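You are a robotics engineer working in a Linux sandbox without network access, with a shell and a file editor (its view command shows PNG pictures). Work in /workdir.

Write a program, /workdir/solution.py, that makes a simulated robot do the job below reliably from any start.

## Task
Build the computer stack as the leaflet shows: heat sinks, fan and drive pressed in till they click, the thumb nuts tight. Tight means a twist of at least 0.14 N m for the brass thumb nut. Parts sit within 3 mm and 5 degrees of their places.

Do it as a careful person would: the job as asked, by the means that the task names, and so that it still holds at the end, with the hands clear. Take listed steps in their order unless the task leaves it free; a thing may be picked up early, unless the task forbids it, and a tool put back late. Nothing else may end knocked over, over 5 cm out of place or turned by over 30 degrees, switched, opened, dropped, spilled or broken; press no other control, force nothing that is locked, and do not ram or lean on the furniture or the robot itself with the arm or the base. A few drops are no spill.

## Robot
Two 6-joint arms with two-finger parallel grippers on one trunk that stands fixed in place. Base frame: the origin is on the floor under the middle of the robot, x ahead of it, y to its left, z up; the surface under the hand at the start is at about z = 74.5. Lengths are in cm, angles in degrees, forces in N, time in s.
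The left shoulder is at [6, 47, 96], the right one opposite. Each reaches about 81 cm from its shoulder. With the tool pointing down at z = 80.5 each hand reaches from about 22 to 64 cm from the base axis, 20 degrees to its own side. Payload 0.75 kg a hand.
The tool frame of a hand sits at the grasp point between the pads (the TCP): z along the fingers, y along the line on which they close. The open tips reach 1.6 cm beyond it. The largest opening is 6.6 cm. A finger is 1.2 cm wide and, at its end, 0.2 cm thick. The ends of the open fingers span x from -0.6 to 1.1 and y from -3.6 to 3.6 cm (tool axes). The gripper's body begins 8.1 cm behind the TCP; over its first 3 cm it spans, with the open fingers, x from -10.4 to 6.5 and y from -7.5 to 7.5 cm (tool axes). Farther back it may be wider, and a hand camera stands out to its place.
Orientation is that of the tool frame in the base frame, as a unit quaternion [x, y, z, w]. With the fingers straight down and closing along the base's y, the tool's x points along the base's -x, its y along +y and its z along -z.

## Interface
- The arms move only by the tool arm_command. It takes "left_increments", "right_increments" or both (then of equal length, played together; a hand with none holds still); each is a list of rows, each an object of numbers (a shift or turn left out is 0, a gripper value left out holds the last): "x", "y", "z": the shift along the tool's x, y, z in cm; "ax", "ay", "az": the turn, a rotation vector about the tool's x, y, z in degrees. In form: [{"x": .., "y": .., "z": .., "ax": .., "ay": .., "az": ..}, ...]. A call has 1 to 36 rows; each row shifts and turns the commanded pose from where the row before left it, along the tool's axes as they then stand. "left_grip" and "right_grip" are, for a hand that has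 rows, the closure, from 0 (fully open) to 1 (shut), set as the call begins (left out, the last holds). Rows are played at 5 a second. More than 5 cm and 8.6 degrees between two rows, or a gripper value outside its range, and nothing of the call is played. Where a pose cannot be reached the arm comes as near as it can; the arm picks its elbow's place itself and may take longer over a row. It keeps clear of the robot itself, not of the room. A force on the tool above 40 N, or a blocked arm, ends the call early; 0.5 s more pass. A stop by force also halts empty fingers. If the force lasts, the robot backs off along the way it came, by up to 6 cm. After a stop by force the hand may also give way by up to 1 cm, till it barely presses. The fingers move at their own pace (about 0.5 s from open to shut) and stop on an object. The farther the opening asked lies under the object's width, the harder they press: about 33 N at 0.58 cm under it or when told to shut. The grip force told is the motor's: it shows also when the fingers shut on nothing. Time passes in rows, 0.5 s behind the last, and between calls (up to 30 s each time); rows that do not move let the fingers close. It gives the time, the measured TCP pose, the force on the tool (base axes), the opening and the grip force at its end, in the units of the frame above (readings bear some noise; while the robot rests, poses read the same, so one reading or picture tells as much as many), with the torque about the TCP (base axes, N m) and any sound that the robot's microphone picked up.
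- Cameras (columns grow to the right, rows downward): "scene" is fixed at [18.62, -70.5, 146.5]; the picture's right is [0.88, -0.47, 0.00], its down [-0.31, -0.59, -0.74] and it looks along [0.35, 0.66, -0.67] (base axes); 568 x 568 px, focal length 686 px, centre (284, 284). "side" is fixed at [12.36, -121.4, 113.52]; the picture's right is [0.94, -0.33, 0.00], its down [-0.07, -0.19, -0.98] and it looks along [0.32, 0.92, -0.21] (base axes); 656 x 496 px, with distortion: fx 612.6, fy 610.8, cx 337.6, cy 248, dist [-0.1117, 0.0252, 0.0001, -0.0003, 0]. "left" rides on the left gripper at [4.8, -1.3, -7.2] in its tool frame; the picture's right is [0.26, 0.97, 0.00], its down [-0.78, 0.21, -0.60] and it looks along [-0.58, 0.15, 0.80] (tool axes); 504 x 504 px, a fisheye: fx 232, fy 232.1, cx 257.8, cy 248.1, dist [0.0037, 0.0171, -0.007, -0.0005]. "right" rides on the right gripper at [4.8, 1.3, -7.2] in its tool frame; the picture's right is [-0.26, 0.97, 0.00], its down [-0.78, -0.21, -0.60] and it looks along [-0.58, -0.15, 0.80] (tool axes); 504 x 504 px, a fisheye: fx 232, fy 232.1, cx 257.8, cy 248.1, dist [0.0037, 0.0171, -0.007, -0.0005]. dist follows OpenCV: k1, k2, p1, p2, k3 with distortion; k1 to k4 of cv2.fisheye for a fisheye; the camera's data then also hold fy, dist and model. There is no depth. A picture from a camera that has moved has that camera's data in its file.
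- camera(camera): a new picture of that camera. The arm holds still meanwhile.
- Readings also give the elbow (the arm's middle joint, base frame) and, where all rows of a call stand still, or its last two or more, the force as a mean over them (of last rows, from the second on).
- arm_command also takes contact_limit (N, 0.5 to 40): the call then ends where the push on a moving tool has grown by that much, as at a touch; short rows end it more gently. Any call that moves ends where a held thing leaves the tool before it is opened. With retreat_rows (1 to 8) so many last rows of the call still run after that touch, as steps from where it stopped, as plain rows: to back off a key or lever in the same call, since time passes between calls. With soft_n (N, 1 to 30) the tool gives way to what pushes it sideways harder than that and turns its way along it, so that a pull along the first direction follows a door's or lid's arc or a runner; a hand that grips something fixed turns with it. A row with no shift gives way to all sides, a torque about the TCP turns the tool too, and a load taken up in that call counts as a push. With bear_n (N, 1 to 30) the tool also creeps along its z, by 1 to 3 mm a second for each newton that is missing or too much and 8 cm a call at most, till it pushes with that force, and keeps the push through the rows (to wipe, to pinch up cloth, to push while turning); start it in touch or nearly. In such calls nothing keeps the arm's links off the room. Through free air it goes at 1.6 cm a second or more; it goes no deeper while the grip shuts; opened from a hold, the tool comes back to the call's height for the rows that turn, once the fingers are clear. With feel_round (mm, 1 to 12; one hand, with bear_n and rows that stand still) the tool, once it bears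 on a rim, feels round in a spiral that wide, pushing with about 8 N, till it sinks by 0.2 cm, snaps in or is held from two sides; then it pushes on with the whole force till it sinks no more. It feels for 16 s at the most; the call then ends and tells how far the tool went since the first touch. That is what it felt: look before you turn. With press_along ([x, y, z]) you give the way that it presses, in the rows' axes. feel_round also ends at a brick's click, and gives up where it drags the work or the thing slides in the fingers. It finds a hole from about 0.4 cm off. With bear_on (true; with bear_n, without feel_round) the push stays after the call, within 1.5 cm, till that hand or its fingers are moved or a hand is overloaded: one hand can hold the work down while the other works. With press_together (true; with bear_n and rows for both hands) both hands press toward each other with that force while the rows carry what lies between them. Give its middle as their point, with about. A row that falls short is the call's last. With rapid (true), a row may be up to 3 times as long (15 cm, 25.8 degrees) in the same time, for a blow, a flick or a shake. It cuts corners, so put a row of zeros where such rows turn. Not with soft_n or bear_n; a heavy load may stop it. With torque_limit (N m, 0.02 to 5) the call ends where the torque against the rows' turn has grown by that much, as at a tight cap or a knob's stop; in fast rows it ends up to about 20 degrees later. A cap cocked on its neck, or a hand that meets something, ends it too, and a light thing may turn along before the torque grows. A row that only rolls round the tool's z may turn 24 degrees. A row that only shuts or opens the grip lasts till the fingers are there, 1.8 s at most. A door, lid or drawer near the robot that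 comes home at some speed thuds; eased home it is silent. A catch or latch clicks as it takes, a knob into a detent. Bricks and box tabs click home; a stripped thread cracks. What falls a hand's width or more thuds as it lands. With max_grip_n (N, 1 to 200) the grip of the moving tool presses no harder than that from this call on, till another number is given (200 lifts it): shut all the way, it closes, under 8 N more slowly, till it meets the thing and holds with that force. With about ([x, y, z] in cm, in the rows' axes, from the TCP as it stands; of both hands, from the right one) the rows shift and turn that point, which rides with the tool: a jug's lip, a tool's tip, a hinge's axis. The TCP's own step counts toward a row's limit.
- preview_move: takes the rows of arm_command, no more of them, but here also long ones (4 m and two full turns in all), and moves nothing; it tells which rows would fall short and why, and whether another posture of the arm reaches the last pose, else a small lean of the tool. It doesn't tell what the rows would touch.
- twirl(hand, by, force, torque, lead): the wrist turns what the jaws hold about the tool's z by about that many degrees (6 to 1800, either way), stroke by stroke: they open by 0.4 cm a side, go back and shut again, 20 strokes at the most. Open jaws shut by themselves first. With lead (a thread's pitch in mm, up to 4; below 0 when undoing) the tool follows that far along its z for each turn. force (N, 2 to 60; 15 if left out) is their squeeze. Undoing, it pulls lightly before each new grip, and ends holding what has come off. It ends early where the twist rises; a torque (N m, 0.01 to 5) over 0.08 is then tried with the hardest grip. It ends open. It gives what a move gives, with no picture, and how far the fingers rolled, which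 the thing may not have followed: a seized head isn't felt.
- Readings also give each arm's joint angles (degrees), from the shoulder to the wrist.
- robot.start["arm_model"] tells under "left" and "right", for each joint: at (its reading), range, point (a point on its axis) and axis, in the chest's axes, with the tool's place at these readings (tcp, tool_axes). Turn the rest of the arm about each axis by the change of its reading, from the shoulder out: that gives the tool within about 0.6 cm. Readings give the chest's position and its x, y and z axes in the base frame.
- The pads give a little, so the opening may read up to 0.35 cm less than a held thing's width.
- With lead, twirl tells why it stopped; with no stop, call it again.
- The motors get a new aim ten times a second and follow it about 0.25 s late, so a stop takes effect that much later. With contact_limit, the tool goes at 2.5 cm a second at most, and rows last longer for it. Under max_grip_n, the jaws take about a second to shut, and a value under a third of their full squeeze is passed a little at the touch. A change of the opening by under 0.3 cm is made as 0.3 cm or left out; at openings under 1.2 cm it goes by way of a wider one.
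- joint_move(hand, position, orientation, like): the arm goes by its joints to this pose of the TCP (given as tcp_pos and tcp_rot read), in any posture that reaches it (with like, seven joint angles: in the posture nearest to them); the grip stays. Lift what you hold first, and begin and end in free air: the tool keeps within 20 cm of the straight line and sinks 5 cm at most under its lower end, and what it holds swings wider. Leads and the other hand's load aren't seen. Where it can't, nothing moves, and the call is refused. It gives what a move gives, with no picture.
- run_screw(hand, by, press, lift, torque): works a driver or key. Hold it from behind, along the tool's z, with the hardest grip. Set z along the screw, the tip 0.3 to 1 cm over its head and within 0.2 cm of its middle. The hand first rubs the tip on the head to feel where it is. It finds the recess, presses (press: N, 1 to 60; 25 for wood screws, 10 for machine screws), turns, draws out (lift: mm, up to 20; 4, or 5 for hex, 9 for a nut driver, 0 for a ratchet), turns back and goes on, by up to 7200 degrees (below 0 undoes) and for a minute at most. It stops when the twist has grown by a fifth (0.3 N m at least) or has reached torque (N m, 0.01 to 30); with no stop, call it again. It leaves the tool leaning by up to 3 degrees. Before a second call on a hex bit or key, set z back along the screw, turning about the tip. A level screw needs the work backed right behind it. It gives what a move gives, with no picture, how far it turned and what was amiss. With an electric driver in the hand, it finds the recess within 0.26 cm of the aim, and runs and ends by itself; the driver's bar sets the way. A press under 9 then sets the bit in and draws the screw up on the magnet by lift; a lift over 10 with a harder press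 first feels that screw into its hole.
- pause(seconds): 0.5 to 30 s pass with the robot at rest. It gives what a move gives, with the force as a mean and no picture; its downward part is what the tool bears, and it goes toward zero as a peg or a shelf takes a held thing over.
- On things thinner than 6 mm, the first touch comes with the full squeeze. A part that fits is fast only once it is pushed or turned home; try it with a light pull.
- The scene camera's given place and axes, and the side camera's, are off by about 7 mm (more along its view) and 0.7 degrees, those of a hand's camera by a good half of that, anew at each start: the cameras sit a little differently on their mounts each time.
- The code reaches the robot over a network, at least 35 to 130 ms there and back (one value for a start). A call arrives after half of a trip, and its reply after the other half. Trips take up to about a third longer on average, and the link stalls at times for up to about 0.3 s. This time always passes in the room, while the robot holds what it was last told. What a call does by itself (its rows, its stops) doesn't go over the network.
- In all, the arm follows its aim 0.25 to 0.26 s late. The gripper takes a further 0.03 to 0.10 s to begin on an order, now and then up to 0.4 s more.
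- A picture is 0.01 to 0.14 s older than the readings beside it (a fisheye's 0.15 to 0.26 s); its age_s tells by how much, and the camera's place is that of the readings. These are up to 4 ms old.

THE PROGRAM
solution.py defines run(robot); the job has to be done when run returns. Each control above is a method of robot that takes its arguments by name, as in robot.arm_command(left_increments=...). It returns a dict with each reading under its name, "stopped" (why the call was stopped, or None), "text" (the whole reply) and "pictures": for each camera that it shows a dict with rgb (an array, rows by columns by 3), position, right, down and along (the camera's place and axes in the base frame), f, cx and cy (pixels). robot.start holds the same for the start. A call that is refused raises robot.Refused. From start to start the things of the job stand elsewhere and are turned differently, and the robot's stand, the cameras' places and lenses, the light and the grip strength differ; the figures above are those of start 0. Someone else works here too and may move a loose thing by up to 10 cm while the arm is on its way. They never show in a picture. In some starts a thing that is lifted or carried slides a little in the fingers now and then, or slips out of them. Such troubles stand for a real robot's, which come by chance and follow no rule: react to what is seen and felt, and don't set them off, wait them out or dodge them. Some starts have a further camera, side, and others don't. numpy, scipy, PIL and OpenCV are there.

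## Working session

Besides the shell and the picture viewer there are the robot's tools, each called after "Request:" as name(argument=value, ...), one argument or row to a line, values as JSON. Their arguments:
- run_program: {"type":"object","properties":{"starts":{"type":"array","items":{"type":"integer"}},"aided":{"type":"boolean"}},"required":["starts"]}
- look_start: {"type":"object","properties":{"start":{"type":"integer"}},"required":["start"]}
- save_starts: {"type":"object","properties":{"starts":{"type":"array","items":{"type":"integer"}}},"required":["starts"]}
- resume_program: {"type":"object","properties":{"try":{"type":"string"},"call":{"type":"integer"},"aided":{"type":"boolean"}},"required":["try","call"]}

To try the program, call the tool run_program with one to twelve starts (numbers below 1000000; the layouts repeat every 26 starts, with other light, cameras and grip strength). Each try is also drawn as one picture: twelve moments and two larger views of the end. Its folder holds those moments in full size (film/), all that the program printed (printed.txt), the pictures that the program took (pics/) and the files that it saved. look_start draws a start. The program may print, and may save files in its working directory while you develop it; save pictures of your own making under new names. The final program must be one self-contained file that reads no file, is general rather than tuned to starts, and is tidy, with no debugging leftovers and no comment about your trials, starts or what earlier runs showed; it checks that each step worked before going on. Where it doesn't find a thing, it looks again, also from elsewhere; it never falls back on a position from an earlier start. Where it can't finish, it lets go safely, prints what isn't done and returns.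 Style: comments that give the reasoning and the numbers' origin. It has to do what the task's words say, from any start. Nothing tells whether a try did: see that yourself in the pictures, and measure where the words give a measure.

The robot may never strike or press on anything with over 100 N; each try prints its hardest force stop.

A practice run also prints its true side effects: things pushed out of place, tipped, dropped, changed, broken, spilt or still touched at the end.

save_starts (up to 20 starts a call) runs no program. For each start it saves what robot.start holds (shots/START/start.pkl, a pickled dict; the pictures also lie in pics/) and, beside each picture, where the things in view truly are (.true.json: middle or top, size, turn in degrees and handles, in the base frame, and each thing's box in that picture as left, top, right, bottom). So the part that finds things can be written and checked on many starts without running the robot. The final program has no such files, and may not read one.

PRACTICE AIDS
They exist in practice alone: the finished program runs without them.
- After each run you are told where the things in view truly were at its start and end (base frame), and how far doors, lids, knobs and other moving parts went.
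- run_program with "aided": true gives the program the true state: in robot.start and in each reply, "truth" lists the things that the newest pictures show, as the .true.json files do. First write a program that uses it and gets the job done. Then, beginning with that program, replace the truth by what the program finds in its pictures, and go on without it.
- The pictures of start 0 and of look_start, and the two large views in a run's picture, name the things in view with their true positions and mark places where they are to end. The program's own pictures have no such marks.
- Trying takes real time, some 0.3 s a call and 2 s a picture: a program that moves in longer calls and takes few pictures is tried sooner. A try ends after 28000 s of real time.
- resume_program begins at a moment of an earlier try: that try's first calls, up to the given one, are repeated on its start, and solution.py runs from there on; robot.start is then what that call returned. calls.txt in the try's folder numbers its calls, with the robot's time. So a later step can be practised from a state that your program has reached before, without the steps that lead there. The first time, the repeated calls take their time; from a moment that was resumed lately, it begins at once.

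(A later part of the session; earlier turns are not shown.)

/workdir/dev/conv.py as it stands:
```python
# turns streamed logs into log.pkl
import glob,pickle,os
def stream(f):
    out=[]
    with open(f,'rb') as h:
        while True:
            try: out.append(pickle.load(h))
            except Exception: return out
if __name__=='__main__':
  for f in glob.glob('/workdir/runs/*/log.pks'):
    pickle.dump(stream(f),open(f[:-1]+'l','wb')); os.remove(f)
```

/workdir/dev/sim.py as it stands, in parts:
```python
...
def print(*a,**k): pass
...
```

Request:
run_program(
  starts=[44,39,47,49,46,52,53,55,57,58,59],
  aided=true,
)

```text
start 44: the program ran to its end; ended at 671 s after 332 calls; force stops 0; side effects: none; picture: runs/027_start44/film.png
truly, at the start (base frame, cm): stack frame middle [56.0, 0.8, 78.2], turned -80.0 degrees; main board middle [54.8, 18.6, 76.0], turned 93.0 degrees; add-on board middle [39.2, 18.6, 76.2], turned -90.0 degrees; vented top panel middle [48.4, 18.5, 75.8], turned -90.0 degrees; long spacer middle [42.1, -7.8, 76.0], turned 125.0 degrees; short spacer middle [58.1, -18.4, 75.6], turned 65.0 degrees; long spacer middle [34.2, -13.9, 76.0], turned 82.0 degrees; short spacer middle [37.7, -19.8, 75.6], turned -129.0 degrees; long spacer middle [60.1, -21.9, 76.0], turned 121.0 degrees; short spacer middle [36.3, -10.4, 75.6], turned 87.0 degrees; long spacer middle [44.8, 3.4, 76.0], turned 60.0 degrees; short spacer middle [46.4, -21.6, 76.2], turned 24.0 degrees; large heat sink middle [34.7, -27.7, 75.3], turned 60.0 degrees; small heat sink middle [49.2, -32.6, 75.2], turned 90.0 degrees; small fan middle [29.9, -6.9, 75.1], turned 175.0 degrees; finned drive middle [41.2, -1.5, 75.1], turned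 -130.0 degrees
truly, at the end (base frame, cm): stack frame middle [35.4, 6.4, 78.2], turned -23.0 degrees; main board middle [35.4, 6.4, 77.1], turned -23.0 degrees; add-on board middle [39.2, 18.6, 76.2], turned -90.0 degrees; vented top panel middle [48.4, 18.5, 75.8], turned -90.0 degrees; long spacer middle [42.1, -7.8, 76.0], turned 125.0 degrees; short spacer middle [58.1, -18.4, 75.6], turned 65.0 degrees; long spacer middle [34.2, -13.9, 76.0], turned 82.0 degrees; short spacer middle [37.7, -19.8, 75.6], turned -129.0 degrees; long spacer middle [60.1, -21.9, 76.0], turned 121.0 degrees; short spacer middle [36.3, -10.4, 75.6], turned 87.0 degrees; long spacer middle [54.3, 29.0, 76.0], turned 90.0 degrees; short spacer middle [46.4, -21.6, 76.2], turned 24.0 degrees; large heat sink middle [34.8, 7.7, 77.3], turned -113.0 degrees; small heat sink middle [38.4, 5.2, 77.4], turned -24.0 degrees; small fan middle [29.9, -6.9, 75.1], turned 175.0 degrees; finned drive middle [31.8, 29.3, 75.1], turned -120.0 degrees
small heat sink: the small heat sink didn't click
small heat sink: the small heat sink didn't click
small heat sink: the small heat sink didn't click
small heat sink: the small heat sink didn't click
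small heat sink: the small heat sink didn't click
small heat sink: the small heat sink didn't click
not done: small heat sink, long spacer, long spacer, long spacer, long spacer, add-on board, fan, drive, short spacer, short spacer, short spacer, short spacer, top panel, thumb nut, thumb nut, thumb nut, thumb nut
calls 333 sim 671 real 824 cpu 149 mem 263

start 39: the program ran to its end; ended at 1432 s after 817 calls; force stops 0; side effects: none; picture: runs/027_start39/film.png
truly, at the start (base frame, cm): stack frame middle [50.1, 7.3, 78.2], turned 82.0 degrees; main board middle [33.5, 17.7, 75.4], turned -91.0 degrees; add-on board middle [41.6, 30.5, 76.2], turned -99.0 degrees; vented top panel middle [50.7, 29.0, 75.8], turned -99.0 degrees; long spacer middle [49.6, -15.6, 76.6], turned 110.0 degrees; short spacer middle [66.5, -10.9, 75.6], turned -65.0 degrees; long spacer middle [29.2, -22.2, 76.0], turned 30.0 degrees; short spacer middle [42.7, -9.3, 75.6], turned 112.0 degrees; long spacer middle [40.6, -13.2, 76.0], turned -73.0 degrees; short spacer middle [34.6, -19.5, 75.6], turned 115.0 degrees; long spacer middle [58.5, 3.3, 76.0], turned -133.0 degrees; short spacer middle [37.0, -24.7, 75.6], turned 178.0 degrees; large heat sink middle [62.3, -9.1, 75.3], turned -7.0 degrees; small heat sink middle [57.6, -4.5, 75.2], turned 132.0 degrees; small fan middle [64.8, 7.5, 75.1], turned -74.0 degrees; finned drive middle [43.2, 19.0, 75.1], turned 88.0 degrees
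truly, at the end (base frame, cm): stack frame middle [45.5, 10.0, 78.2], turned 49.0 degrees; main board middle [45.4, 10.1, 77.1], turned 49.0 degrees; add-on board middle [45.5, 10.0, 79.1], turned 49.0 degrees; vented top panel middle [45.4, 10.0, 81.4], turned -131.0 degrees; long spacer middle [40.1, 7.4, 77.1], turned 54.0 degrees; short spacer middle [47.5, 15.8, 79.8], turned -12.0 degrees; long spacer middle [50.8, 12.7, 77.1], turned 148.0 degrees; short spacer middle [40.1, 7.3, 79.8], turned 7.0 degrees; long spacer middle [43.4, 4.4, 77.1], turned -98.0 degrees; short spacer middle [43.4, 4.4, 79.8], turned 120.0 degrees; long spacer middle [47.6, 15.7, 77.1], turned -10.0 degrees; short spacer middle [50.8, 12.8, 79.8], turned -57.0 degrees; large heat sink middle [44.0, 10.0, 77.3], turned 49.0 degrees; small heat sink middle [47.4, 12.6, 77.2], turned 49.0 degrees; small fan middle [43.9, 8.3, 79.3], turned -131.0 degrees; finned drive middle [47.2, 12.1, 79.3], turned -131.0 degrees
main board: the thumb nut isn't where it was
large heat sink: the large heat sink isn't where it was
long spacer: the fingers missed the long spacer
top panel: the frame isn't where it was
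thumb nut: the frame isn't where it was
thumb nut: the frame isn't where it was
thumb nut: the frame isn't where it was
thumb nut: the frame isn't where it was
thumb nut: the frame isn't where it was
thumb nut: the frame isn't where it was
not done: thumb nut, thumb nut, thumb nut, thumb nut
calls 818 sim 1432 real 1414 cpu 251 mem 267

start 47: the program ran to its end; ended at 1771 s after 1065 calls; force stops 0; side effects: none; picture: runs/027_start47/film.png
truly, at the start (base frame, cm): stack frame middle [47.5, 13.3, 78.2], turned -98.0 degrees; main board middle [33.2, 41.8, 75.4], turned 178.0 degrees; add-on board middle [46.4, 33.5, 76.2], turned -90.0 degrees; vented top panel middle [55.6, 33.6, 75.8], turned -90.0 degrees; long spacer middle [61.2, 9.0, 76.0], turned 35.0 degrees; short spacer middle [35.5, -22.4, 75.6], turned -159.0 degrees; long spacer middle [60.7, -15.1, 76.0], turned 35.0 degrees; short spacer middle [63.0, -18.6, 75.6], turned -16.0 degrees; long spacer middle [32.9, -5.8, 76.0], turned -36.0 degrees; short spacer middle [30.3, -11.9, 75.6], turned -151.0 degrees; long spacer middle [46.3, 2.0, 76.0], turned 61.0 degrees; short spacer middle [35.7, -18.7, 75.6], turned 8.0 degrees; large heat sink middle [31.0, 17.5, 75.3], turned -165.0 degrees; small heat sink middle [53.5, -23.8, 75.2], turned 4.0 degrees; small fan middle [37.0, 16.5, 75.1], turned -101.0 degrees; finned drive middle [61.1, 13.7, 75.1], turned 77.0 degrees
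truly, at the end (base frame, cm): stack frame middle [44.3, 16.3, 78.2], turned -135.0 degrees; main board middle [44.3, 16.2, 77.1], turned -135.0 degrees; add-on board middle [44.3, 16.3, 79.1], turned -135.0 degrees; vented top panel middle [44.3, 16.3, 81.1], turned -135.0 degrees; long spacer middle [42.0, 10.8, 77.1], turned -71.0 degrees; short spacer middle [49.8, 18.7, 79.8], turned -60.0 degrees; long spacer middle [49.8, 18.6, 77.1], turned 123.0 degrees; short spacer middle [41.9, 10.8, 79.8], turned -60.0 degrees; long spacer middle [46.7, 21.8, 77.1], turned -107.0 degrees; short spacer middle [46.6, 21.8, 79.8], turned -31.0 degrees; long spacer middle [38.9, 13.8, 77.1], turned -74.0 degrees; short spacer middle [38.8, 13.9, 79.8], turned -50.0 degrees; large heat sink middle [45.7, 16.2, 77.3], turned -135.0 degrees; small heat sink middle [42.2, 13.8, 77.2], turned 135.0 degrees; small fan middle [45.9, 17.9, 79.4], turned 135.0 degrees; finned drive middle [42.4, 14.4, 79.4], turned 45.0 degrees
large heat sink: the large heat sink isn't where it was
long spacer: the long spacer has slid in the fingers
calls 1066 sim 1771 real 1809 cpu 189 mem 260

start 49: the program ran to its end; ended at 1573 s after 952 calls; force stops 0; side effects: none; picture: runs/027_start49/film.png
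truly, at the start (base frame, cm): stack frame middle [40.3, 18.9, 78.2], turned 80.0 degrees; main board middle [38.0, 35.0, 76.6], turned -91.0 degrees; add-on board middle [46.8, 40.8, 76.2], turned -75.0 degrees; vented top panel middle [55.7, 43.2, 75.8], turned -75.0 degrees; long spacer middle [57.0, 9.1, 76.0], turned 40.0 degrees; short spacer middle [53.0, 25.9, 75.6], turned 66.0 degrees; long spacer middle [32.4, 7.0, 76.0], turned 46.0 degrees; short spacer middle [49.1, -9.2, 76.2], turned 19.0 degrees; long spacer middle [48.3, -18.8, 76.0], turned 67.0 degrees; short spacer middle [29.6, -2.4, 75.6], turned 66.0 degrees; long spacer middle [53.2, 0.6, 76.0], turned -117.0 degrees; short spacer middle [57.1, -8.3, 75.6], turned 114.0 degrees; large heat sink middle [49.1, 10.8, 75.3], turned 79.0 degrees; small heat sink middle [33.0, -12.6, 75.2], turned 69.0 degrees; small fan middle [34.4, -7.7, 75.1], turned 167.0 degrees; finned drive middle [28.1, -12.6, 75.1], turned -75.0 degrees
truly, at the end (base frame, cm): stack frame middle [39.6, 19.5, 78.2], turned 55.0 degrees; main board middle [39.5, 19.5, 77.1], turned 55.0 degrees; add-on board middle [39.5, 19.5, 79.1], turned 55.0 degrees; vented top panel middle [39.6, 19.4, 81.1], turned -125.0 degrees; long spacer middle [34.6, 16.1, 77.1], turned -103.0 degrees; short spacer middle [38.2, 13.6, 79.8], turned -120.0 degrees; long spacer middle [38.2, 13.6, 77.1], turned -19.0 degrees; short spacer middle [34.6, 16.2, 79.8], turned -44.0 degrees; long spacer middle [44.6, 22.8, 77.1], turned -161.0 degrees; short spacer middle [44.6, 22.8, 79.8], turned -168.0 degrees; long spacer middle [41.0, 25.4, 77.1], turned -5.0 degrees; short spacer middle [41.0, 25.3, 79.8], turned -107.0 degrees; large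 heat sink middle [38.1, 19.2, 77.3], turned 145.0 degrees; small heat sink middle [41.2, 22.2, 77.2], turned 55.0 degrees; small fan middle [38.2, 17.6, 79.4], turned 145.0 degrees; finned drive middle [41.1, 21.7, 79.4], turned 55.0 degrees
thumb nut: the thumb nut slipped out of the fingers
thumb nut: the thumb nut isn't where it was
thumb nut: the thumb nut isn't where it was
thumb nut: the thumb nut isn't where it was
thumb nut: the thumb nut isn't where it was
thumb nut: the thumb nut isn't where it was
thumb nut: the thumb nut isn't where it was
not done: thumb nut
calls 953 sim 1573 real 1669 cpu 189 mem 262

start 46: the program ran to its end; ended at 2120 s after 1236 calls; force stops 0; side effects: none; picture: runs/027_start46/film.png
truly, at the start (base frame, cm): stack frame middle [51.1, 2.6, 78.2], turned -95.0 degrees; main board middle [30.8, 26.0, 76.6], turned 7.0 degrees; add-on board middle [41.3, 22.3, 76.2], turned -89.0 degrees; vented top panel middle [50.5, 22.5, 75.8], turned -89.0 degrees; long spacer middle [58.5, 11.5, 76.0], turned 180.0 degrees; short spacer middle [29.1, -24.8, 75.6], turned 66.0 degrees; long spacer middle [38.6, -26.0, 76.0], turned -149.0 degrees; short spacer middle [67.4, -29.4, 75.6], turned -140.0 degrees; long spacer middle [35.9, -13.8, 76.0], turned 151.0 degrees; short spacer middle [44.9, -8.1, 75.6], turned 169.0 degrees; long spacer middle [64.7, -24.6, 76.0], turned 156.0 degrees; short spacer middle [30.8, -9.2, 75.6], turned 46.0 degrees; large heat sink middle [42.5, -3.4, 75.3], turned -11.0 degrees; small heat sink middle [62.5, -3.2, 75.2], turned -160.0 degrees; small fan middle [42.1, 10.5, 75.1], turned 4.0 degrees; finned drive middle [30.4, 10.2, 75.1], turned 102.0 degrees
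truly, at the end (base frame, cm): stack frame middle [36.2, 8.9, 78.2], turned -79.0 degrees; main board middle [36.1, 9.0, 77.1], turned -79.0 degrees; add-on board middle [36.2, 9.0, 79.1], turned -79.0 degrees; vented top panel middle [36.1, 9.0, 81.1], turned -79.0 degrees; long spacer middle [35.1, 3.0, 77.1], turned 145.0 degrees; short spacer middle [35.0, 3.0, 79.8], turned 63.0 degrees; long spacer middle [39.4, 3.9, 77.1], turned -123.0 degrees; short spacer middle [39.4, 3.9, 79.8], turned 9.0 degrees; long spacer middle [32.9, 13.9, 77.1], turned 11.0 degrees; short spacer middle [37.2, 14.8, 79.8], turned -29.0 degrees; long spacer middle [37.2, 14.8, 77.1], turned -27.0 degrees; short spacer middle [32.9, 14.0, 79.8], turned -124.0 degrees; large heat sink middle [36.9, 10.2, 77.3], turned 101.0 degrees; small heat sink middle [36.9, 5.9, 77.2], turned -169.0 degrees; small fan middle [35.7, 11.2, 79.4], turned 101.0 degrees; finned drive middle [36.7, 6.3, 79.4], turned -79.0 degrees
small heat sink: the small heat sink has slid in the fingers
long spacer: the fingers missed the long spacer
thumb nut: the thumb nut isn't between the fingers
calls 1237 sim 2120 real 2078 cpu 257 mem 260

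start 52: the program ran to its end; ended at 2035 s after 1238 calls; force stops 0; side effects: none; picture: runs/027_start52/film.png
truly, at the start (base frame, cm): stack frame middle [50.8, -0.9, 78.2], turned -80.0 degrees; main board middle [32.6, 3.1, 75.4], turned 6.0 degrees; add-on board middle [51.2, 26.5, 76.2], turned -98.0 degrees; vented top panel middle [60.3, 25.3, 75.8], turned -98.0 degrees; long spacer middle [61.3, 11.9, 76.0], turned -70.0 degrees; short spacer middle [40.1, -28.4, 75.6], turned 113.0 degrees; long spacer middle [60.8, 1.8, 76.0], turned -64.0 degrees; short spacer middle [39.0, 11.3, 75.6], turned 70.0 degrees; long spacer middle [62.5, -7.7, 76.0], turned -110.0 degrees; short spacer middle [58.2, -27.9, 75.6], turned -86.0 degrees; long spacer middle [62.2, -28.0, 76.0], turned 24.0 degrees; short spacer middle [58.5, -23.1, 75.6], turned 0.0 degrees; large heat sink middle [29.5, -10.9, 75.3], turned -12.0 degrees; small heat sink middle [39.6, -34.0, 75.2], turned 66.0 degrees; small fan middle [44.6, 14.5, 75.1], turned 41.0 degrees; finned drive middle [40.0, -3.8, 75.1], turned 65.0 degrees
truly, at the end (base frame, cm): stack frame middle [41.8, 13.9, 78.2], turned -87.0 degrees; main board middle [41.8, 14.0, 77.1], turned -87.0 degrees; add-on board middle [41.7, 13.9, 79.1], turned -87.0 degrees; vented top panel middle [41.7, 13.9, 81.1], turned -87.0 degrees; long spacer middle [39.9, 8.2, 77.1], turned -119.0 degrees; short spacer middle [39.9, 8.2, 79.8], turned 88.0 degrees; long spacer middle [44.2, 8.5, 77.1], turned 3.0 degrees; short spacer middle [39.2, 19.4, 79.8], turned -104.0 degrees; long spacer middle [43.7, 19.6, 77.1], turned -5.0 degrees; short spacer middle [44.3, 8.5, 79.8], turned -81.0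 degrees; long spacer middle [39.3, 19.4, 77.1], turned -108.0 degrees; short spacer middle [43.6, 19.6, 79.8], turned 140.0 degrees; large heat sink middle [42.8, 15.0, 77.3], turned 3.0 degrees; small heat sink middle [42.2, 10.8, 77.2], turned 93.0 degrees; small fan middle [41.6, 16.2, 79.4], turned 3.0 degrees; finned drive middle [41.9, 11.2, 79.4], turned 93.0 degrees
large heat sink: the large heat sink isn't where it was
long spacer: the long spacer isn't where it was
long spacer: the long spacer doesn't go into its place
thumb nut: the thumb nut slipped out of the fingers
calls 1239 sim 2035 real 2044 cpu 249 mem 260

start 53: the program ran to its end; ended at 1403 s after 786 calls; force stops 0; side effects: none; picture: runs/027_start53/film.png
truly, at the start (base frame, cm): stack frame middle [55.5, 2.7, 78.2], turned -175.0 degrees; main board middle [34.5, 43.7, 75.4], turned -116.0 degrees; add-on board middle [44.0, 34.5, 76.2], turned -95.0 degrees; vented top panel middle [53.2, 33.7, 75.8], turned -95.0 degrees; long spacer middle [40.8, -2.8, 76.0], turned 63.0 degrees; short spacer middle [64.0, 15.5, 75.6], turned -106.0 degrees; long spacer middle [54.3, 11.1, 76.0], turned -15.0 degrees; short spacer middle [53.4, 19.4, 75.6], turned 18.0 degrees; long spacer middle [44.9, -24.5, 76.0], turned 119.0 degrees; short spacer middle [41.5, -10.3, 75.6], turned 100.0 degrees; long spacer middle [66.0, -6.0, 76.0], turned 126.0 degrees; short spacer middle [31.1, 7.3, 75.6], turned -48.0 degrees; large heat sink middle [39.5, 20.3, 75.3], turned -93.0 degrees; small heat sink middle [58.4, -13.6, 75.2], turned -94.0 degrees; small fan middle [43.2, 8.2, 75.1], turned -119.0 degrees; finned drive middle [33.0, 18.8, 75.1], turned 22.0 degrees
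truly, at the end (base frame, cm): stack frame middle [40.5, 11.0, 78.2], turned 143.0 degrees; main board middle [40.5, 11.0, 77.1], turned 143.0 degrees; add-on board middle [40.5, 11.1, 79.1], turned 143.0 degrees; vented top panel middle [40.5, 11.1, 81.4], turned -37.0 degrees; long spacer middle [37.3, 16.1, 77.1], turned -119.0 degrees; short spacer middle [34.6, 12.6, 79.8], turned 53.0 degrees; long spacer middle [43.7, 5.9, 77.1], turned -171.0 degrees; short spacer middle [37.4, 16.1, 79.8], turned 147.0 degrees; long spacer middle [46.3, 9.5, 77.1], turned -172.0 degrees; short spacer middle [43.7, 6.0, 79.8], turned 119.0 degrees; long spacer middle [34.7, 12.5, 77.1], turned -73.0 degrees; short spacer middle [46.3, 9.5, 79.8], turned -25.0 degrees; large heat sink middle [40.7, 9.6, 77.3], turned 143.0 degrees; small heat sink middle [37.8, 12.7, 77.2], turned -37.0 degrees; small fan middle [42.3, 9.7, 79.3], turned -127.0 degrees; finned drive middle [38.3, 12.7, 79.3], turned -37.0 degrees
small heat sink: the small heat sink isn't where it was
small heat sink: the small heat sink isn't where it was
top panel: the frame isn't where it was
thumb nut: the frame isn't where it was
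thumb nut: the frame isn't where it was
thumb nut: the frame isn't where it was
thumb nut: the frame isn't where it was
thumb nut: the frame isn't where it was
thumb nut: the frame isn't where it was
not done: thumb nut, thumb nut, thumb nut, thumb nut
calls 787 sim 1403 real 1437 cpu 275 mem 267

start 55: the program ran to its end; ended at 1956 s after 1176 calls; force stops 0; side effects: none; picture: runs/027_start55/film.png
truly, at the start (base frame, cm): stack frame middle [55.6, 15.5, 78.2], turned 92.0 degrees; main board middle [36.5, 28.7, 75.4], turned -29.0 degrees; add-on board middle [42.8, 52.0, 76.2], turned -90.0 degrees; vented top panel middle [52.0, 51.9, 75.8], turned -90.0 degrees; long spacer middle [55.8, 41.7, 76.0], turned 59.0 degrees; short spacer middle [43.8, -0.7, 76.2], turned 59.0 degrees; long spacer middle [56.9, 3.2, 76.0], turned 1.0 degrees; short spacer middle [38.4, 17.8, 75.6], turned -97.0 degrees; long spacer middle [34.3, 19.3, 76.0], turned -7.0 degrees; short spacer middle [36.7, -8.7, 75.6], turned -24.0 degrees; long spacer middle [44.0, 34.0, 76.0], turned 178.0 degrees; short spacer middle [55.8, -0.2, 75.6], turned -102.0 degrees; large heat sink middle [48.6, 35.6, 75.3], turned 9.0 degrees; small heat sink middle [33.2, 5.6, 75.2], turned -91.0 degrees; small fan middle [27.3, 36.4, 75.1], turned -99.0 degrees; finned drive middle [35.0, -1.4, 75.1], turned -94.0 degrees
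truly, at the end (base frame, cm): stack frame middle [50.2, 26.1, 78.2], turned 14.0 degrees; main board middle [50.2, 26.1, 77.1], turned 14.0 degrees; add-on board middle [50.2, 26.0, 79.1], turned 14.0 degrees; vented top panel middle [50.2, 26.1, 81.1], turned -166.0 degrees; long spacer middle [45.3, 22.5, 77.1], turned -91.0 degrees; short spacer middle [44.3, 26.8, 79.8], turned -47.0 degrees; long spacer middle [55.0, 29.6, 77.1], turned 60.0 degrees; short spacer middle [45.3, 22.5, 79.8], turned 53.0 degrees; long spacer middle [56.1, 25.3, 77.1], turned 83.0 degrees; short spacer middle [56.2, 25.3, 79.8], turned 5.0 degrees; long spacer middle [44.3, 26.8, 77.1], turned 13.0 degrees; short spacer middle [55.1, 29.6, 79.8], turned -10.0 degrees; large heat sink middle [49.0, 26.8, 77.3], turned 14.0 degrees; small heat sink middle [53.2, 27.0, 77.2], turned -76.0 degrees; small fan middle [47.9, 25.5, 79.4], turned -166.0 degrees; finned drive middle [52.8, 26.7, 79.4], turned 14.0 degrees
long spacer: the long spacer isn't where it was
thumb nut: the frame isn't where it was
thumb nut: the thumb nut isn't between the fingers
thumb nut: the frame isn't where it was
thumb nut: the thumb nut isn't between the fingers
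calls 1177 sim 1956 real 2040 cpu 245 mem 284

start 57: the program ran to its end; ended at 2107 s after 1211 calls; force stops 0; side effects: none; picture: runs/027_start57/film.png
truly, at the start (base frame, cm): stack frame middle [57.6, 13.7, 78.2], turned -118.0 degrees; main board middle [32.2, 41.7, 75.4], turned 75.0 degrees; add-on board middle [44.2, 32.3, 76.2], turned -90.0 degrees; vented top panel middle [53.4, 32.3, 75.8], turned -90.0 degrees; long spacer middle [54.2, -1.5, 76.0], turned 85.0 degrees; short spacer middle [58.1, -2.4, 75.6], turned -136.0 degrees; long spacer middle [50.1, -9.7, 76.6], turned -31.0 degrees; short spacer middle [61.7, -0.2, 75.6], turned 48.0 degrees; long spacer middle [51.0, -0.2, 76.0], turned -178.0 degrees; short spacer middle [45.2, 17.0, 75.6], turned 25.0 degrees; long spacer middle [30.7, 14.5, 76.0], turned -41.0 degrees; short spacer middle [41.0, -18.2, 75.6], turned -120.0 degrees; large heat sink middle [38.3, 13.8, 75.3], turned -46.0 degrees; small heat sink middle [33.9, -18.6, 75.2], turned -142.0 degrees; small fan middle [36.4, 20.7, 75.1], turned -70.0 degrees; finned drive middle [46.0, 5.0, 75.1], turned 110.0 degrees
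truly, at the end (base frame, cm): stack frame middle [47.5, 16.1, 78.2], turned -178.0 degrees; main board middle [47.5, 16.1, 77.1], turned -178.0 degrees; add-on board middle [47.5, 16.1, 79.1], turned -178.0 degrees; vented top panel middle [47.5, 16.1, 81.1], turned -178.0 degrees; long spacer middle [42.0, 13.7, 77.1], turned 16.0 degrees; short spacer middle [53.1, 14.1, 79.8], turned -162.0 degrees; long spacer middle [41.9, 18.1, 77.1], turned -130.0 degrees; short spacer middle [42.0, 13.8, 79.8], turned -160.0 degrees; long spacer middle [53.2, 14.1, 77.1], turned -131.0 degrees; short spacer middle [53.0, 18.5, 79.8], turned -177.0 degrees; long spacer middle [53.0, 18.4, 77.1], turned 35.0 degrees; short spacer middle [41.8, 18.2, 79.8], turned 122.0 degrees; large heat sink middle [48.5, 15.1, 77.3], turned 2.0 degrees; small heat sink middle [44.3, 15.8, 77.2], turned -88.0 degrees; small fan middle [49.8, 16.2, 79.4], turned 92.0 degrees; finned drive middle [44.8, 16.0, 79.4], turned -178.0 degrees
short spacer: the short spacer isn't where it was
thumb nut: the thumb nut isn't between the fingers
calls 1212 sim 2107 real 2093 cpu 250 mem 266

start 58: the program ran to its end; ended at 1934 s after 1165 calls; force stops 0; side effects: none; picture: runs/027_start58/film.png
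truly, at the start (base frame, cm): stack frame middle [52.0, 13.4, 78.2], turned -95.0 degrees; main board middle [33.6, 24.4, 76.2], turned -135.0 degrees; add-on board middle [46.2, 30.3, 76.2], turned -88.0 degrees; vented top panel middle [55.4, 30.7, 75.8], turned -88.0 degrees; long spacer middle [60.1, 21.3, 76.0], turned -40.0 degrees; short spacer middle [59.3, -19.3, 75.6], turned 107.0 degrees; long spacer middle [64.2, 12.0, 76.0], turned -49.0 degrees; short spacer middle [29.0, 7.6, 75.6], turned -126.0 degrees; long spacer middle [58.6, -3.9, 76.0], turned -77.0 degrees; short spacer middle [66.5, -25.8, 75.6], turned 37.0 degrees; long spacer middle [40.2, -3.0, 76.0], turned 36.0 degrees; short spacer middle [46.8, -0.3, 75.6], turned 114.0 degrees; large heat sink middle [30.7, -15.1, 75.3], turned 24.0 degrees; small heat sink middle [41.9, -24.0, 75.2], turned 140.0 degrees; small fan middle [35.3, 40.9, 75.1], turned -112.0 degrees; finned drive middle [40.2, 4.3, 75.1], turned 16.0 degrees
truly, at the end (base frame, cm): stack frame middle [42.0, 15.7, 78.2], turned -71.0 degrees; main board middle [42.0, 15.7, 77.1], turned -71.0 degrees; add-on board middle [41.9, 15.7, 79.1], turned -71.0 degrees; vented top panel middle [42.0, 15.7, 81.1], turned -71.0 degrees; long spacer middle [38.0, 20.2, 77.1], turned -112.0 degrees; short spacer middle [41.7, 9.7, 79.8], turned 120.0 degrees; long spacer middle [42.2, 21.7, 77.1], turned 7.0 degrees; short spacer middle [38.0, 20.3, 79.8], turned 73.0 degrees; long spacer middle [45.9, 11.1, 77.1], turned -149.0 degrees; short spacer middle [45.9, 11.1, 79.8], turned 51.0 degrees; long spacer middle [41.8, 9.6, 77.1], turned 9.0 degrees; short spacer middle [42.3, 21.7, 79.8], turned -121.0 degrees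; large heat sink middle [42.6, 16.9, 77.3], turned -71.0 degrees; small heat sink middle [43.2, 12.7, 77.2], turned -161.0 degrees; small fan middle [41.2, 17.9, 79.4], turned 109.0 degrees; finned drive middle [42.8, 13.2, 79.4], turned -71.0 degrees
large heat sink: the large heat sink isn't where it was
top panel: the top panel slipped out of the fingers
calls 1166 sim 1934 real 1974 cpu 225 mem 260

start 59: the program ran to its end; ended at 1837 s after 1130 calls; force stops 0; side effects: none; picture: runs/027_start59/film.png
truly, at the start (base frame, cm): stack frame middle [46.5, 7.8, 78.2], turned -166.0 degrees; main board middle [44.3, 34.1, 76.5], turned -101.0 degrees; add-on board middle [57.3, 36.5, 76.2], turned -79.0 degrees; vented top panel middle [66.3, 38.3, 75.8], turned -79.0 degrees; long spacer middle [39.1, 18.4, 76.0], turned 30.0 degrees; short spacer middle [28.6, 2.3, 75.6], turned -43.0 degrees; long spacer middle [29.7, -2.3, 76.0], turned 18.0 degrees; short spacer middle [37.4, -18.3, 75.6], turned -66.0 degrees; long spacer middle [52.1, -12.8, 76.6], turned 34.0 degrees; short spacer middle [58.9, 7.1, 75.6], turned 161.0 degrees; long spacer middle [38.7, -6.4, 76.0], turned -38.0 degrees; short spacer middle [57.4, 0.7, 75.6], turned -74.0 degrees; large heat sink middle [34.9, 25.0, 75.3], turned 164.0 degrees; small heat sink middle [51.6, 17.4, 75.2], turned 35.0 degrees; small fan middle [32.9, 15.6, 75.1], turned 118.0 degrees; finned drive middle [50.2, 25.6, 75.1], turned 70.0 degrees
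truly, at the end (base frame, cm): stack frame middle [42.5, 11.4, 78.2], turned -174.0 degrees; main board middle [42.5, 11.3, 77.1], turned -174.0 degrees; add-on board middle [42.4, 11.4, 79.1], turned -174.0 degrees; vented top panel middle [42.4, 11.4, 81.1], turned -174.0 degrees; long spacer middle [47.8, 14.2, 77.1], turned 105.0 degrees; short spacer middle [47.8, 14.1, 79.8], turned 126.0 degrees; long spacer middle [36.7, 13.0, 77.1], turned 159.0 degrees; short spacer middle [36.7, 13.0, 79.8], turned -166.0 degrees; long spacer middle [37.2, 8.6, 77.1], turned -56.0 degrees; short spacer middle [48.2, 9.7, 79.8], turned -159.0 degrees; long spacer middle [48.2, 9.8, 77.1], turned -18.0 degrees; short spacer middle [37.1, 8.6, 79.8], turned -124.0 degrees; large heat sink middle [43.6, 10.4, 77.3], turned -174.0 degrees; small heat sink middle [39.3, 10.8, 77.2], turned 96.0 degrees; small fan middle [44.7, 11.6, 79.4], turned -84.0 degrees; finned drive middle [39.7, 11.1, 79.4], turned -174.0 degrees
main board: the short spacer isn't where it was
long spacer: the long spacer doesn't go into its place
drive: the frame isn't where it was
calls 1131 sim 1837 real 1923 cpu 223 mem 268
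```

```bash
cd /workdir; python dev/conv.py >/dev/null 2>&1; for r in 39 53; do echo == $r; awk '/step 14/{f=1} f' runs/027_start$r/notes.txt | grep -vE "track (thumb|long|short)|new " | head -42 | cut -c1-170; done
```

```text
== 39
645 t1133 step 14
646 t1136 move left [0.24 0.21 0.03] 0.00 [2.0, -1.6, 3.9] 6.60
647 t1136 track top panel sup 0.90 exp 291 sur 3 True
647 t1136 grasp left top panel [50.44 29.17 75.9 ] 0.00 0.31
648 t1138 move left [ 0.12  0.07 -0.13] 0.00 [2.3, -0.2, 3.1] 6.60
649 t1139 move left [ 0.05 -0.07  0.09] 0.00 [4.0, -1.7, 1.3] 6.60
649 t1139 settle 1 0.09 [ 0.05 -0.07  0.09]
650 t1140 move left [ 0.01  0.02 -0.07] 0.00 [-0.6, -0.8, 3.4] 6.60
651 t1142 closed 5.80 5.90 [-0.   -0.01  0.04][-0.   0.   0.1] True
652 t1144 move left [-0.05  0.09 -0.37] 0.00 [0.7, -0.3, -6.0] 5.80
653 t1144 load top panel sup 0.72 exp 271 sur 0 [ 0.02 -0.    0.01][-0.3  0.4  0.1] [0.42 0.   1.09]
653 t1144 seat top panel 0.03
654 t1147 move left [-0.25  0.05 -0.15] 0.00 [8.4, -7.2, -4.9] 5.80
655 t1147 track frame sup 0.68 exp 502 sur 1 True
655 t1147 load top panel sup 0.74 exp 271 sur 0 [-0. -0. -0.][ 0. -0.  0.] [0.41 0.   1.09]
656 t1150 move left [-0.02  0.15 -0.08] 0.00 [-11.8, 9.2, -0.3] 5.80
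657 t1151 move left [ 0.07  0.21 -0.04] 0.00 [4.1, -3.2, 2.5] 5.80
658 t1151 load top panel sup 0.74 exp 271 sur 0 [0. 0. 0.][0.1 0.  0. ] [0.42 0.   1.09]
659 t1153 move left [ 0.04  0.19 -0.1 ] 0.00 [-7.8, 7.2, 0.8] 5.80
660 t1154 move left [0.1  0.02 0.18] 0.00 [0.2, 0.9, 2.1] 5.80
661 t1155 move left [ 0.08 -0.01  0.11] 0.00 [4.3, -3.4, 1.5] 5.80
662 t1156 move left [ 0.   -0.05  0.08] 0.00 [1.1, -0.7, 1.7] 5.80
662 t1156 settle 3 0.06 [ 0.01 -0.06  0.08]
663 t1158 move left [-0.09 -0.03  0.31] 5 [4.8, -2.9, 14.8] 5.80
663 t1158 gap top panel 0.31 0.50
664 t1159 move left [-0.01  0.    0.02] 0.00 [6.1, -4.4, 2.2] 5.80
666 t1161 move left [-0.13  0.09 -0.49] 0.00 [0.7, -0.6, -6.1] 6.60
668 t1162 track frame sup 0.60 exp 461 sur 46 False
669 t1168 move left [-0.19 -0.2  -0.07] 0.00 [-13.1, 12.7, -1.4] 6.60
670 t1168 track frame sup 0.55 exp 479 sur 35 False
670 t1168 trouble the frame isn't where it was
671 t1172 move left [-0.05 -0.   -0.2 ] 0.00 [10.8, -10.9, -0.7] 6.60
672 t1172 track frame sup 0.56 exp 578 sur 9 True
673 t1172 track frame sup 0.57 exp 580 sur 10 True
673 t1172 check top panel sup 0.73 exp 246 sur 5 [-0.05  0.01  0.33][-0.4 -0.3  0. ]
673 t1172 step 15
674 t1178 move left [-0.02  0.17 -0.15] 0.00 [0.2, -2.0, 2.9] 6.60
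675 t1178 track frame sup 0.67 exp 182 sur 1 True
675 t1178 grasp left thumb nut [30.41  6.9  75.09] 0.00 0.02
676 t1180 move left [-0.04  0.13 -0.04] 0.00 [-4.0, 6.0, 2.0] 3.10
677 t1181 move left [ 0.1  -0.01  0.05] 0.00 [-0.6, 1.3, 2.6] 3.10
678 t1182 move left [ 0.07  0.01 -0.15] 0.00 [-0.2, 2.0, 4.0] 3.10
== 53
615 t1131 step 14
616 t1137 move left [-0.07 -0.17 -0.12] 0.00 [1.4, 0.3, 3.4] 6.59
617 t1137 track top panel sup 0.91 exp 291 sur 6 True
617 t1137 grasp left top panel [52.5  33.7  75.82] 0.03 0.33
618 t1139 move left [ 0.06 -0.07 -0.07] 0.00 [-2.4, 0.1, 4.2] 6.59
619 t1140 move left [ 0.09 -0.08  0.13] 0.00 [-1.7, -0.1, 3.2] 6.59
620 t1141 move left [-0.   -0.05  0.05] 0.00 [2.9, -0.9, 1.4] 6.59
620 t1141 settle 2 0.05 [-0.   -0.05  0.05]
621 t1142 move left [-0.07  0.   -0.16] 0.00 [0.8, -0.1, 2.7] 6.59
622 t1144 closed 5.79 5.90 [ 0.01 -0.    0.01][ 0.   0.  -0.1] True
623 t1146 move left [ 0.12  0.04 -0.08] 0.00 [7.9, -2.4, -4.3] 5.79
624 t1146 load top panel sup 0.74 exp 272 sur 1 [ 0.06  0.01 -0.03][ 0.1  0.  -0.4] [0.41 0.   0.99]
624 t1146 seat top panel 0.23
625 t1151 move left [-0.06  0.13 -0.25] 0.00 [-7.3, 5.7, -1.3] 5.79
626 t1151 track frame sup 0.66 exp 634 sur 16 True
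626 t1151 load top panel sup 0.66 exp 272 sur 0 [ 0.    0.   -0.01][ 0.  0. -0.] [0.41 0.   0.99]
627 t1154 move left [-0.16  0.07 -0.04] 0.00 [-7.6, 8.7, 0.7] 5.79
628 t1155 move left [ 0.02 -0.11  0.2 ] 0.00 [-1.0, 0.3, 3.2] 5.79
629 t1155 load top panel sup 0.63 exp 272 sur 0 [0. 0. 0.][ 0.1  0.  -0. ] [0.41 0.01 0.99]
630 t1157 move left [-0.06  0.04 -0.12] 0.00 [-1.5, 1.1, 2.0] 5.79
631 t1158 move left [-0.01 -0.01  0.12] 0.00 [-2.8, 1.9, 2.3] 5.79
631 t1158 settle 1 0.02 [-0.02 -0.01  0.12]
632 t1160 move left [-0.01  0.07  0.34] 5 [-5.6, 5.9, 13.1] 5.79
632 t1160 gap top panel 0.34 0.50
633 t1161 move left [0.   0.01 0.02] 0.00 [4.2, -4.7, 0.8] 5.79
635 t1164 move left [ 0.01  0.06 -0.11] 0.00 [1.1, -1.3, -6.3] 6.59
637 t1164 track frame sup 0.54 exp 401 sur 47 False
638 t1167 move left [0.08 0.08 0.05] 0.00 [-6.6, 7.9, 0.0] 6.59
639 t1167 track frame sup 0.70 exp 378 sur 54 False
639 t1167 trouble the frame isn't where it was
640 t1170 move left [ 0.    0.01 -0.05] 0.00 [8.0, -9.1, -1.1] 6.59
641 t1170 track frame sup 0.52 exp 587 sur 16 True
642 t1170 track frame sup 0.52 exp 588 sur 13 True
642 t1170 check top panel sup 0.56 exp 273 sur 5 [ 0.05 -0.07  0.31][ 0.3  0.1 -0.3]
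642 t1170 step 15
643 t1178 move left [-0.29  0.12  0.07] 0.00 [0.9, -0.2, 4.1] 6.59
644 t1178 track frame sup 0.43 exp 473 sur 5 True
644 t1178 grasp left thumb nut [32.92  0.4  75.18] 0.00 0.05
645 t1180 move left [-0.12  0.15 -0.08] 0.00 [-5.6, 9.7, 1.3] 3.10
646 t1182 move left [ 0.07 -0.13  0.09] 0.00 [-3.3, 6.6, 2.7] 3.10
647 t1183 move left [-0.08  0.09 -0.03] 0.00 [-0.9, 0.0, 4.2] 3.10
648 t1184 closed 1.74 1.90 [ 0.   -0.03  0.05][0. 0. 0.] True
```

```bash
cd /workdir && for r in runs/027_* runs/021_* runs/020_* runs/018_* runs/017_*; do echo -n "$r: "; grep -hE "gap top panel|check top panel" $r/notes.txt 2>/dev/null| cut -d' ' -f3- | sed 's/top panel //' | tr '\n' '|' | cut -c1-200; echo; done; cat dev/pv.py | head -20
```

```text
runs/027_start39: gap 0.31 0.50|check sup 0.73 exp 246 sur 5 [-0.05  0.01  0.33][-0.4 -0.3  0. ]|

runs/027_start44: 
runs/027_start46: gap -0.04 0.50|check sup 0.75 exp 235 sur 0 [0.01 0.   0.03][0.  0.4 0.1]|

runs/027_start47: gap -0.02 0.50|check sup 0.74 exp 235 sur 0 [-0.01 -0.   -0.01][-0.  -0.1 -0. ]|

runs/027_start49: gap -0.06 0.50|check sup 0.77 exp 238 sur 0 [0.03 0.04 0.  ][0.5 0.1 0. ]|

runs/027_start52: gap 0.32 0.50|check sup 0.62 exp 264 sur 3 [-0.04 -0.    0.17][0.  1.8 0.2]|

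runs/027_start53: gap 0.34 0.50|check sup 0.56 exp 273 sur 5 [ 0.05 -0.07  0.31][ 0.3  0.1 -0.3]|

runs/027_start55: gap -0.05 0.50|check sup 0.78 exp 239 sur 0 [ 0.02  0.04 -0.  ][0.2 0.1 0. ]|

runs/027_start57: gap -0.02 0.50|check sup 0.61 exp 250 sur 2 [-0.04 -0.06  0.15][-0.1  1.2  0.5]|

runs/027_start58: gap -0.06 0.50|check sup 0.85 exp 239 sur 0 [ 0.    0.05 -0.01][0.2 0.1 0. ]|

runs/027_start59: gap -0.04 0.50|check sup 0.60 exp 233 sur 0 [-0.01 -0.   -0.04][-0.1  0.1  0. ]|

runs/021_start30: gap -0.02 0.50|check sup 0.65 exp 235 sur 0 [ 0.02  0.01 -0.01][ 0.8 -0.   0.1]|

runs/021_start38: gap 0.20 0.50|check sup 0.68 exp 240 sur 0 [-0.05 -0.    0.04][-0.6  0.4  0.1]|

runs/021_start39: 
runs/021_start40: gap -0.00 0.50|check sup 0.73 exp 226 sur 0 [ 0.01  0.03 -0.03][-0.3 -0.1  0. ]|

runs/021_start41: gap -0.01 0.50|check sup 0.85 exp 235 sur 0 [ 0.02  0.02 -0.  ][ 0.5 -0.   0.1]|

runs/021_start42: gap 0.02 0.50|check sup 0.70 exp 242 sur 0 [-0.01  0.05  0.04][-0.1  0.4  0. ]|

runs/021_start44: 
runs/021_start45: gap 0.34 0.50|check sup 0.86 exp 244 sur 1 [ 0.    0.08 -0.02][-0.9 -0.1 -0.1]|

runs/021_start46: gap -0.02 0.50|check sup 0.86 exp 235 sur 0 [-0.    0.01 -0.  ][-0.5  0.1  0. ]|

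runs/021_start47: 
runs/021_start49: 
runs/020_start30: 
runs/020_start38: 
runs/020_start40: 
runs/020_start43: gap -0.07 0.50|check sup 0.69 exp 242 sur 0 [ 0.04  0.04 -0.  ][-0.6 -0.   0.1]|

runs/020_start45: 
runs/020_start48: gap -0.05 0.50|check sup 0.70 exp 235 sur 0 [ 0.01 -0.01  0.01][-0.6  0.3  0. ]|

runs/018_start21: 
runs/017_start21: 
# pv.py run cols size halfbox n[:x,y]...  -> crops of logged pictures (by call number)
import sys,pickle,cv2,numpy as np
sys.path.insert(0,'/workdir'); from mont import mont
log=pickle.load(open(f'/workdir/runs/{sys.argv[1]}/log.pkl','rb')); cols,size,half=map(int,sys.argv[2:5]); ims=[]
for a in sys.argv[5:]:
    n,*c=a.split(':'); p=list(log[int(n)][2]['pictures'].values())[0]['rgb']
    im=cv2.imdecode(p,1) if p.ndim<3 else p[...,::-1]
    x,y=map(int,c[0].split(',')) if c else (252,252); s=size/2/half
    im=cv2.warpAffine(np.ascontiguousarray(im),np.array([[s,0,-(x-half)*s],[0,s,-(y-half)*s]]),(size,size),flags=cv2.INTER_CUBIC)
    cv2.putText(im,n,(3,14),0,.5,(0,255,255),1); ims.append(im)
cv2.imwrite('/workdir/v/a.png',mont(ims,cols))
```

```bash
cd /workdir && for k in "long spacer" "short spacer" "add-on board" "thumb nut" "main board" "small heat sink" "large heat sink" "fan" "drive"; do echo "$k:"; cat runs/027_*/notes.txt runs/021_*/notes.txt | grep -E "gap $k" | awk '{print $(NF), $(NF-1)}' | python -c "
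import sys,collections
d=collections.defaultdict(list)
for l in sys.stdin:
    a,g=map(float,l.split()); d[a].append(g)
for a,v in d.items():
    c=collections.Counter(round(x*20)/20 for x in v); print('  ',a,' '.join('%.2f:%d'%(k,c[k]) for k in sorted(c)))
"; done; python dev/pv.py 027_start39 3 600 130 658:270,230 667:270,230 672:270,200
```

```text
long spacer:
   0.28 -0.30:3 -0.25:4 -0.15:8 -0.10:13 -0.05:11 0.00:9 0.05:6 0.10:9 0.15:7 0.20:7 0.25:8 0.30:4 0.35:6 0.40:7 0.45:5 0.50:5 0.55:4 0.60:3
   0.5 -0.25:3 -0.20:12 -0.15:16 -0.10:15 -0.05:21 0.00:16 0.05:12 0.10:13 0.15:13 0.20:4 0.25:4 0.30:1 0.35:3 0.40:3 0.45:2 0.55:2 0.65:1 0.75:6 0.80:1 0.85:1 0.90:1 0.95:5 1.00:1
short spacer:
   0.28 -0.30:2 -0.25:3 -0.20:3 -0.15:5 -0.10:17 -0.05:5 0.00:7 0.05:7 0.10:10 0.15:4 0.20:4 0.25:1 0.35:3 0.40:3 0.45:3
   0.5 -0.30:3 -0.25:1 -0.20:8 -0.15:8 -0.10:15 -0.05:28 0.00:18 0.05:15 0.10:10 0.15:11 0.20:6 0.25:8 0.30:2 0.35:2 0.40:1
add-on board:
   0.28 -0.25:1 -0.20:1 -0.15:1 -0.10:4 -0.05:2 0.00:1 0.05:2 0.10:2 0.15:2 0.20:1 0.25:1 0.30:2
   0.5 -0.20:1 -0.15:3 -0.10:5 -0.05:9 0.00:4 0.05:2 0.10:3 0.15:5 0.20:1 0.30:1 0.90:1
thumb nut:
   0.5 0.15:3 0.20:13 0.25:17 0.30:8 0.35:10 0.40:3
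main board:
   0.3 -0.05:1 0.00:3 0.05:16 0.10:1 0.65:1
small heat sink:
   0.3 -0.10:2 -0.05:4 0.00:4 0.05:3 0.10:2 0.15:2 0.25:3 0.35:3
large heat sink:
   0.3 0.10:2 0.15:15 0.20:3 0.45:2
fan:
   0.3 -0.05:1 0.00:5 0.05:9 0.10:1 0.20:1
drive:
   0.3 -0.05:5 0.00:9 0.20:3Traceback (most recent call last):
  File "/workdir/dev/pv.py", line 6, in <module>
    n,*c=a.split(':'); p=list(log[int(n)][2]['pictures'].values())[0]['rgb']
                         ~~~~~~~~~~~~~~~~~~~~~~~~~~~~~~~~~~~~~~~~~^^^
IndexError: list index out of range
```

```bash
cd /workdir && awk '/step 2/{f=1} f' runs/027_start44/notes.txt | grep -vE "track (thumb|long|short|fan|drive|add|top)|new " | awk '/seat small/{f=1} f' | grep -v " move " | head -60 | cut -c1-170; ls runs/027_start44/fits | tail -22 | tr '\n' ' '
```

```text
250 t539 seat small heat sink 4.84
252 t547 track frame sup 0.75 exp 399 sur 1 True
252 t547 load small heat sink sup 0.68 exp 19 sur 0 [-0.01 -0.01  0.01][-0.   0.  -0.1] [0.3  0.01 2.22]
255 t551 track frame sup 0.60 exp 358 sur 3 True
255 t551 load small heat sink sup 0.73 exp 19 sur 0 [ 0.01  0.01 -0.  ][0.  0.2 0.1] [0.32 0.02 2.22]
258 t555 settle 2 0.04 [-0.04 -0.01  0.14]
259 t556 gap small heat sink 0.27 0.30
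264 t562 track frame sup 0.74 exp 723 sur 0 True
264 t562 check small heat sink sup 0.55 exp 28 sur 0 [-0.07 -0.05  0.04][-0.  -0.2 -0.3]
268 t573 gap press [ 0.19 -0.09  0.19] 6 [-4.0, 7.2, 16.2]
269 t574 gap press [ 0.2  -0.09  0.17] 11 [-4.3, 5.4, 20.2]
270 t576 gap press [ 0.18 -0.1   0.14] 16 [-3.9, 6.1, 24.0]
271 t577 gap press [ 0.19 -0.11  0.12] 21 [-1.2, 2.5, 32.0]
272 t578 gap press [ 0.16 -0.1   0.11] 26 [-2.8, 3.3, 31.3]
273 t580 gap press [ 0.16 -0.11  0.12] 31 [-4.4, 6.0, 31.4]
274 t581 gap press [ 0.16 -0.11  0.11] 36 [-4.0, 5.4, 35.1]
275 t584 trouble the small heat sink didn't click
276 t584 track frame sup 0.79 exp 668 sur 1 True
276 t584 check small heat sink sup 0.80 exp 28 sur 1 [ 0.09 -0.11  0.01][0.1 0.1 0.8]
280 t590 gap press [ 0.15 -0.05  0.19] 6 [-0.2, 1.0, 16.5]
281 t592 gap press [ 0.16 -0.05  0.18] 11 [-4.1, 5.7, 20.3]
282 t594 gap press [ 0.15 -0.07  0.17] 16 [-4.8, 5.8, 25.1]
283 t595 gap press [ 0.15 -0.06  0.14] 21 [1.5, -3.0, 29.1]
284 t596 gap press [ 0.15 -0.08  0.13] 26 [0.2, -0.3, 32.3]
285 t598 gap press [ 0.14 -0.08  0.12] 31 [-3.3, 4.4, 35.9]
286 t600 trouble the small heat sink didn't click
287 t600 track frame sup 0.79 exp 672 sur 1 True
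287 t600 check small heat sink sup 0.80 exp 28 sur 1 [ 0.09 -0.09 -0.03][0.1 0.1 0.9]
291 t607 gap press [ 0.14 -0.1   0.17] 6 [1.6, -0.8, 18.5]
292 t608 gap press [ 0.13 -0.1   0.16] 11 [0.8, -1.5, 21.1]
293 t610 gap press [ 0.12 -0.11  0.15] 16 [-3.2, 3.5, 22.8]
294 t611 gap press [ 0.14 -0.12  0.14] 21 [0.6, -1.1, 29.9]
295 t612 gap press [ 0.15 -0.13  0.13] 26 [-1.2, 0.2, 30.9]
296 t614 gap press [ 0.14 -0.13  0.13] 31 [-1.8, -0.3, 34.4]
297 t616 trouble the small heat sink didn't click
298 t616 track frame sup 0.81 exp 647 sur 1 True
298 t616 check small heat sink sup 0.86 exp 28 sur 0 [ 0.08 -0.05  0.03][ 0.1 -0.   0.4]
302 t623 gap press [ 0.13 -0.03  0.14] 6 [0.1, -0.4, 19.0]
303 t624 gap press [ 0.14 -0.04  0.13] 11 [0.8, 0.4, 22.0]
304 t626 gap press [ 0.13 -0.04  0.12] 16 [-0.1, 1.9, 27.1]
305 t627 gap press [ 0.13 -0.04  0.14] 21 [-1.9, 1.9, 28.8]
306 t628 gap press [ 0.13 -0.05  0.13] 26 [-1.6, 1.5, 33.4]
307 t630 gap press [ 0.14 -0.06  0.11] 31 [1.2, -2.1, 36.8]
308 t632 trouble the small heat sink didn't click
309 t632 track frame sup 0.76 exp 660 sur 2 True
309 t632 check small heat sink sup 0.77 exp 28 sur 1 [ 0.09 -0.13  0.06][0.3 0.  0.3]
313 t639 gap press [ 0.09 -0.    0.17] 6 [0.0, -1.2, 18.1]
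314 t640 gap press [ 0.1  -0.    0.15] 11 [-2.2, 2.7, 21.7]
315 t642 gap press [ 0.07 -0.03  0.12] 16 [0.1, 0.0, 27.6]
316 t643 gap press [ 0.07 -0.02  0.12] 21 [-5.0, 4.9, 29.1]
317 t644 gap press [ 0.07 -0.04  0.11] 26 [-4.7, 5.7, 33.6]
318 t646 gap press [ 0.07 -0.04  0.1 ] 31 [1.8, -1.7, 38.0]
319 t648 trouble the small heat sink didn't click
320 t648 track frame sup 0.74 exp 666 sur 4 True
320 t648 check small heat sink sup 0.66 exp 28 sur 1 [ 0.07 -0.15  0.06][ 0.2  0.1 -0.1]
324 t655 gap press [ 0.09 -0.06  0.17] 6 [-7.3, 8.4, 17.2]
325 t656 gap press [ 0.11 -0.08  0.16] 11 [-0.1, 1.2, 22.2]
326 t658 gap press [ 0.08 -0.07  0.14] 16 [2.7, -3.3, 24.7]
327 t659 gap press [ 0.09 -0.09  0.11] 21 [-7.7, 8.7, 24.8]
328 t661 gap press [ 0.1  -0.11  0.09] 26 [1.5, -2.6, 32.8]
0219_track_frame.jpg 0233_load_smallheatsink.jpg 0235_load_smallheatsink.jpg 0235_track_frame.jpg 0244_track_frame.jpg 0250_load_smallheatsink.jpg 0252_load_smallheatsink.jpg 0252_track_frame.jpg 0255_load_smallheatsink.jpg 0255_track_frame.jpg 0264_check_smallheatsink.jpg 0264_track_frame.jpg 0276_check_smallheatsink.jpg 0276_track_frame.jpg 0287_check_smallheatsink.jpg 0287_track_frame.jpg 0298_check_smallheatsink.jpg 0298_track_frame.jpg 0309_check_smallheatsink.jpg 0309_track_frame.jpg 0320_check_smallheatsink.jpg 0320_track_frame.jpg 
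```

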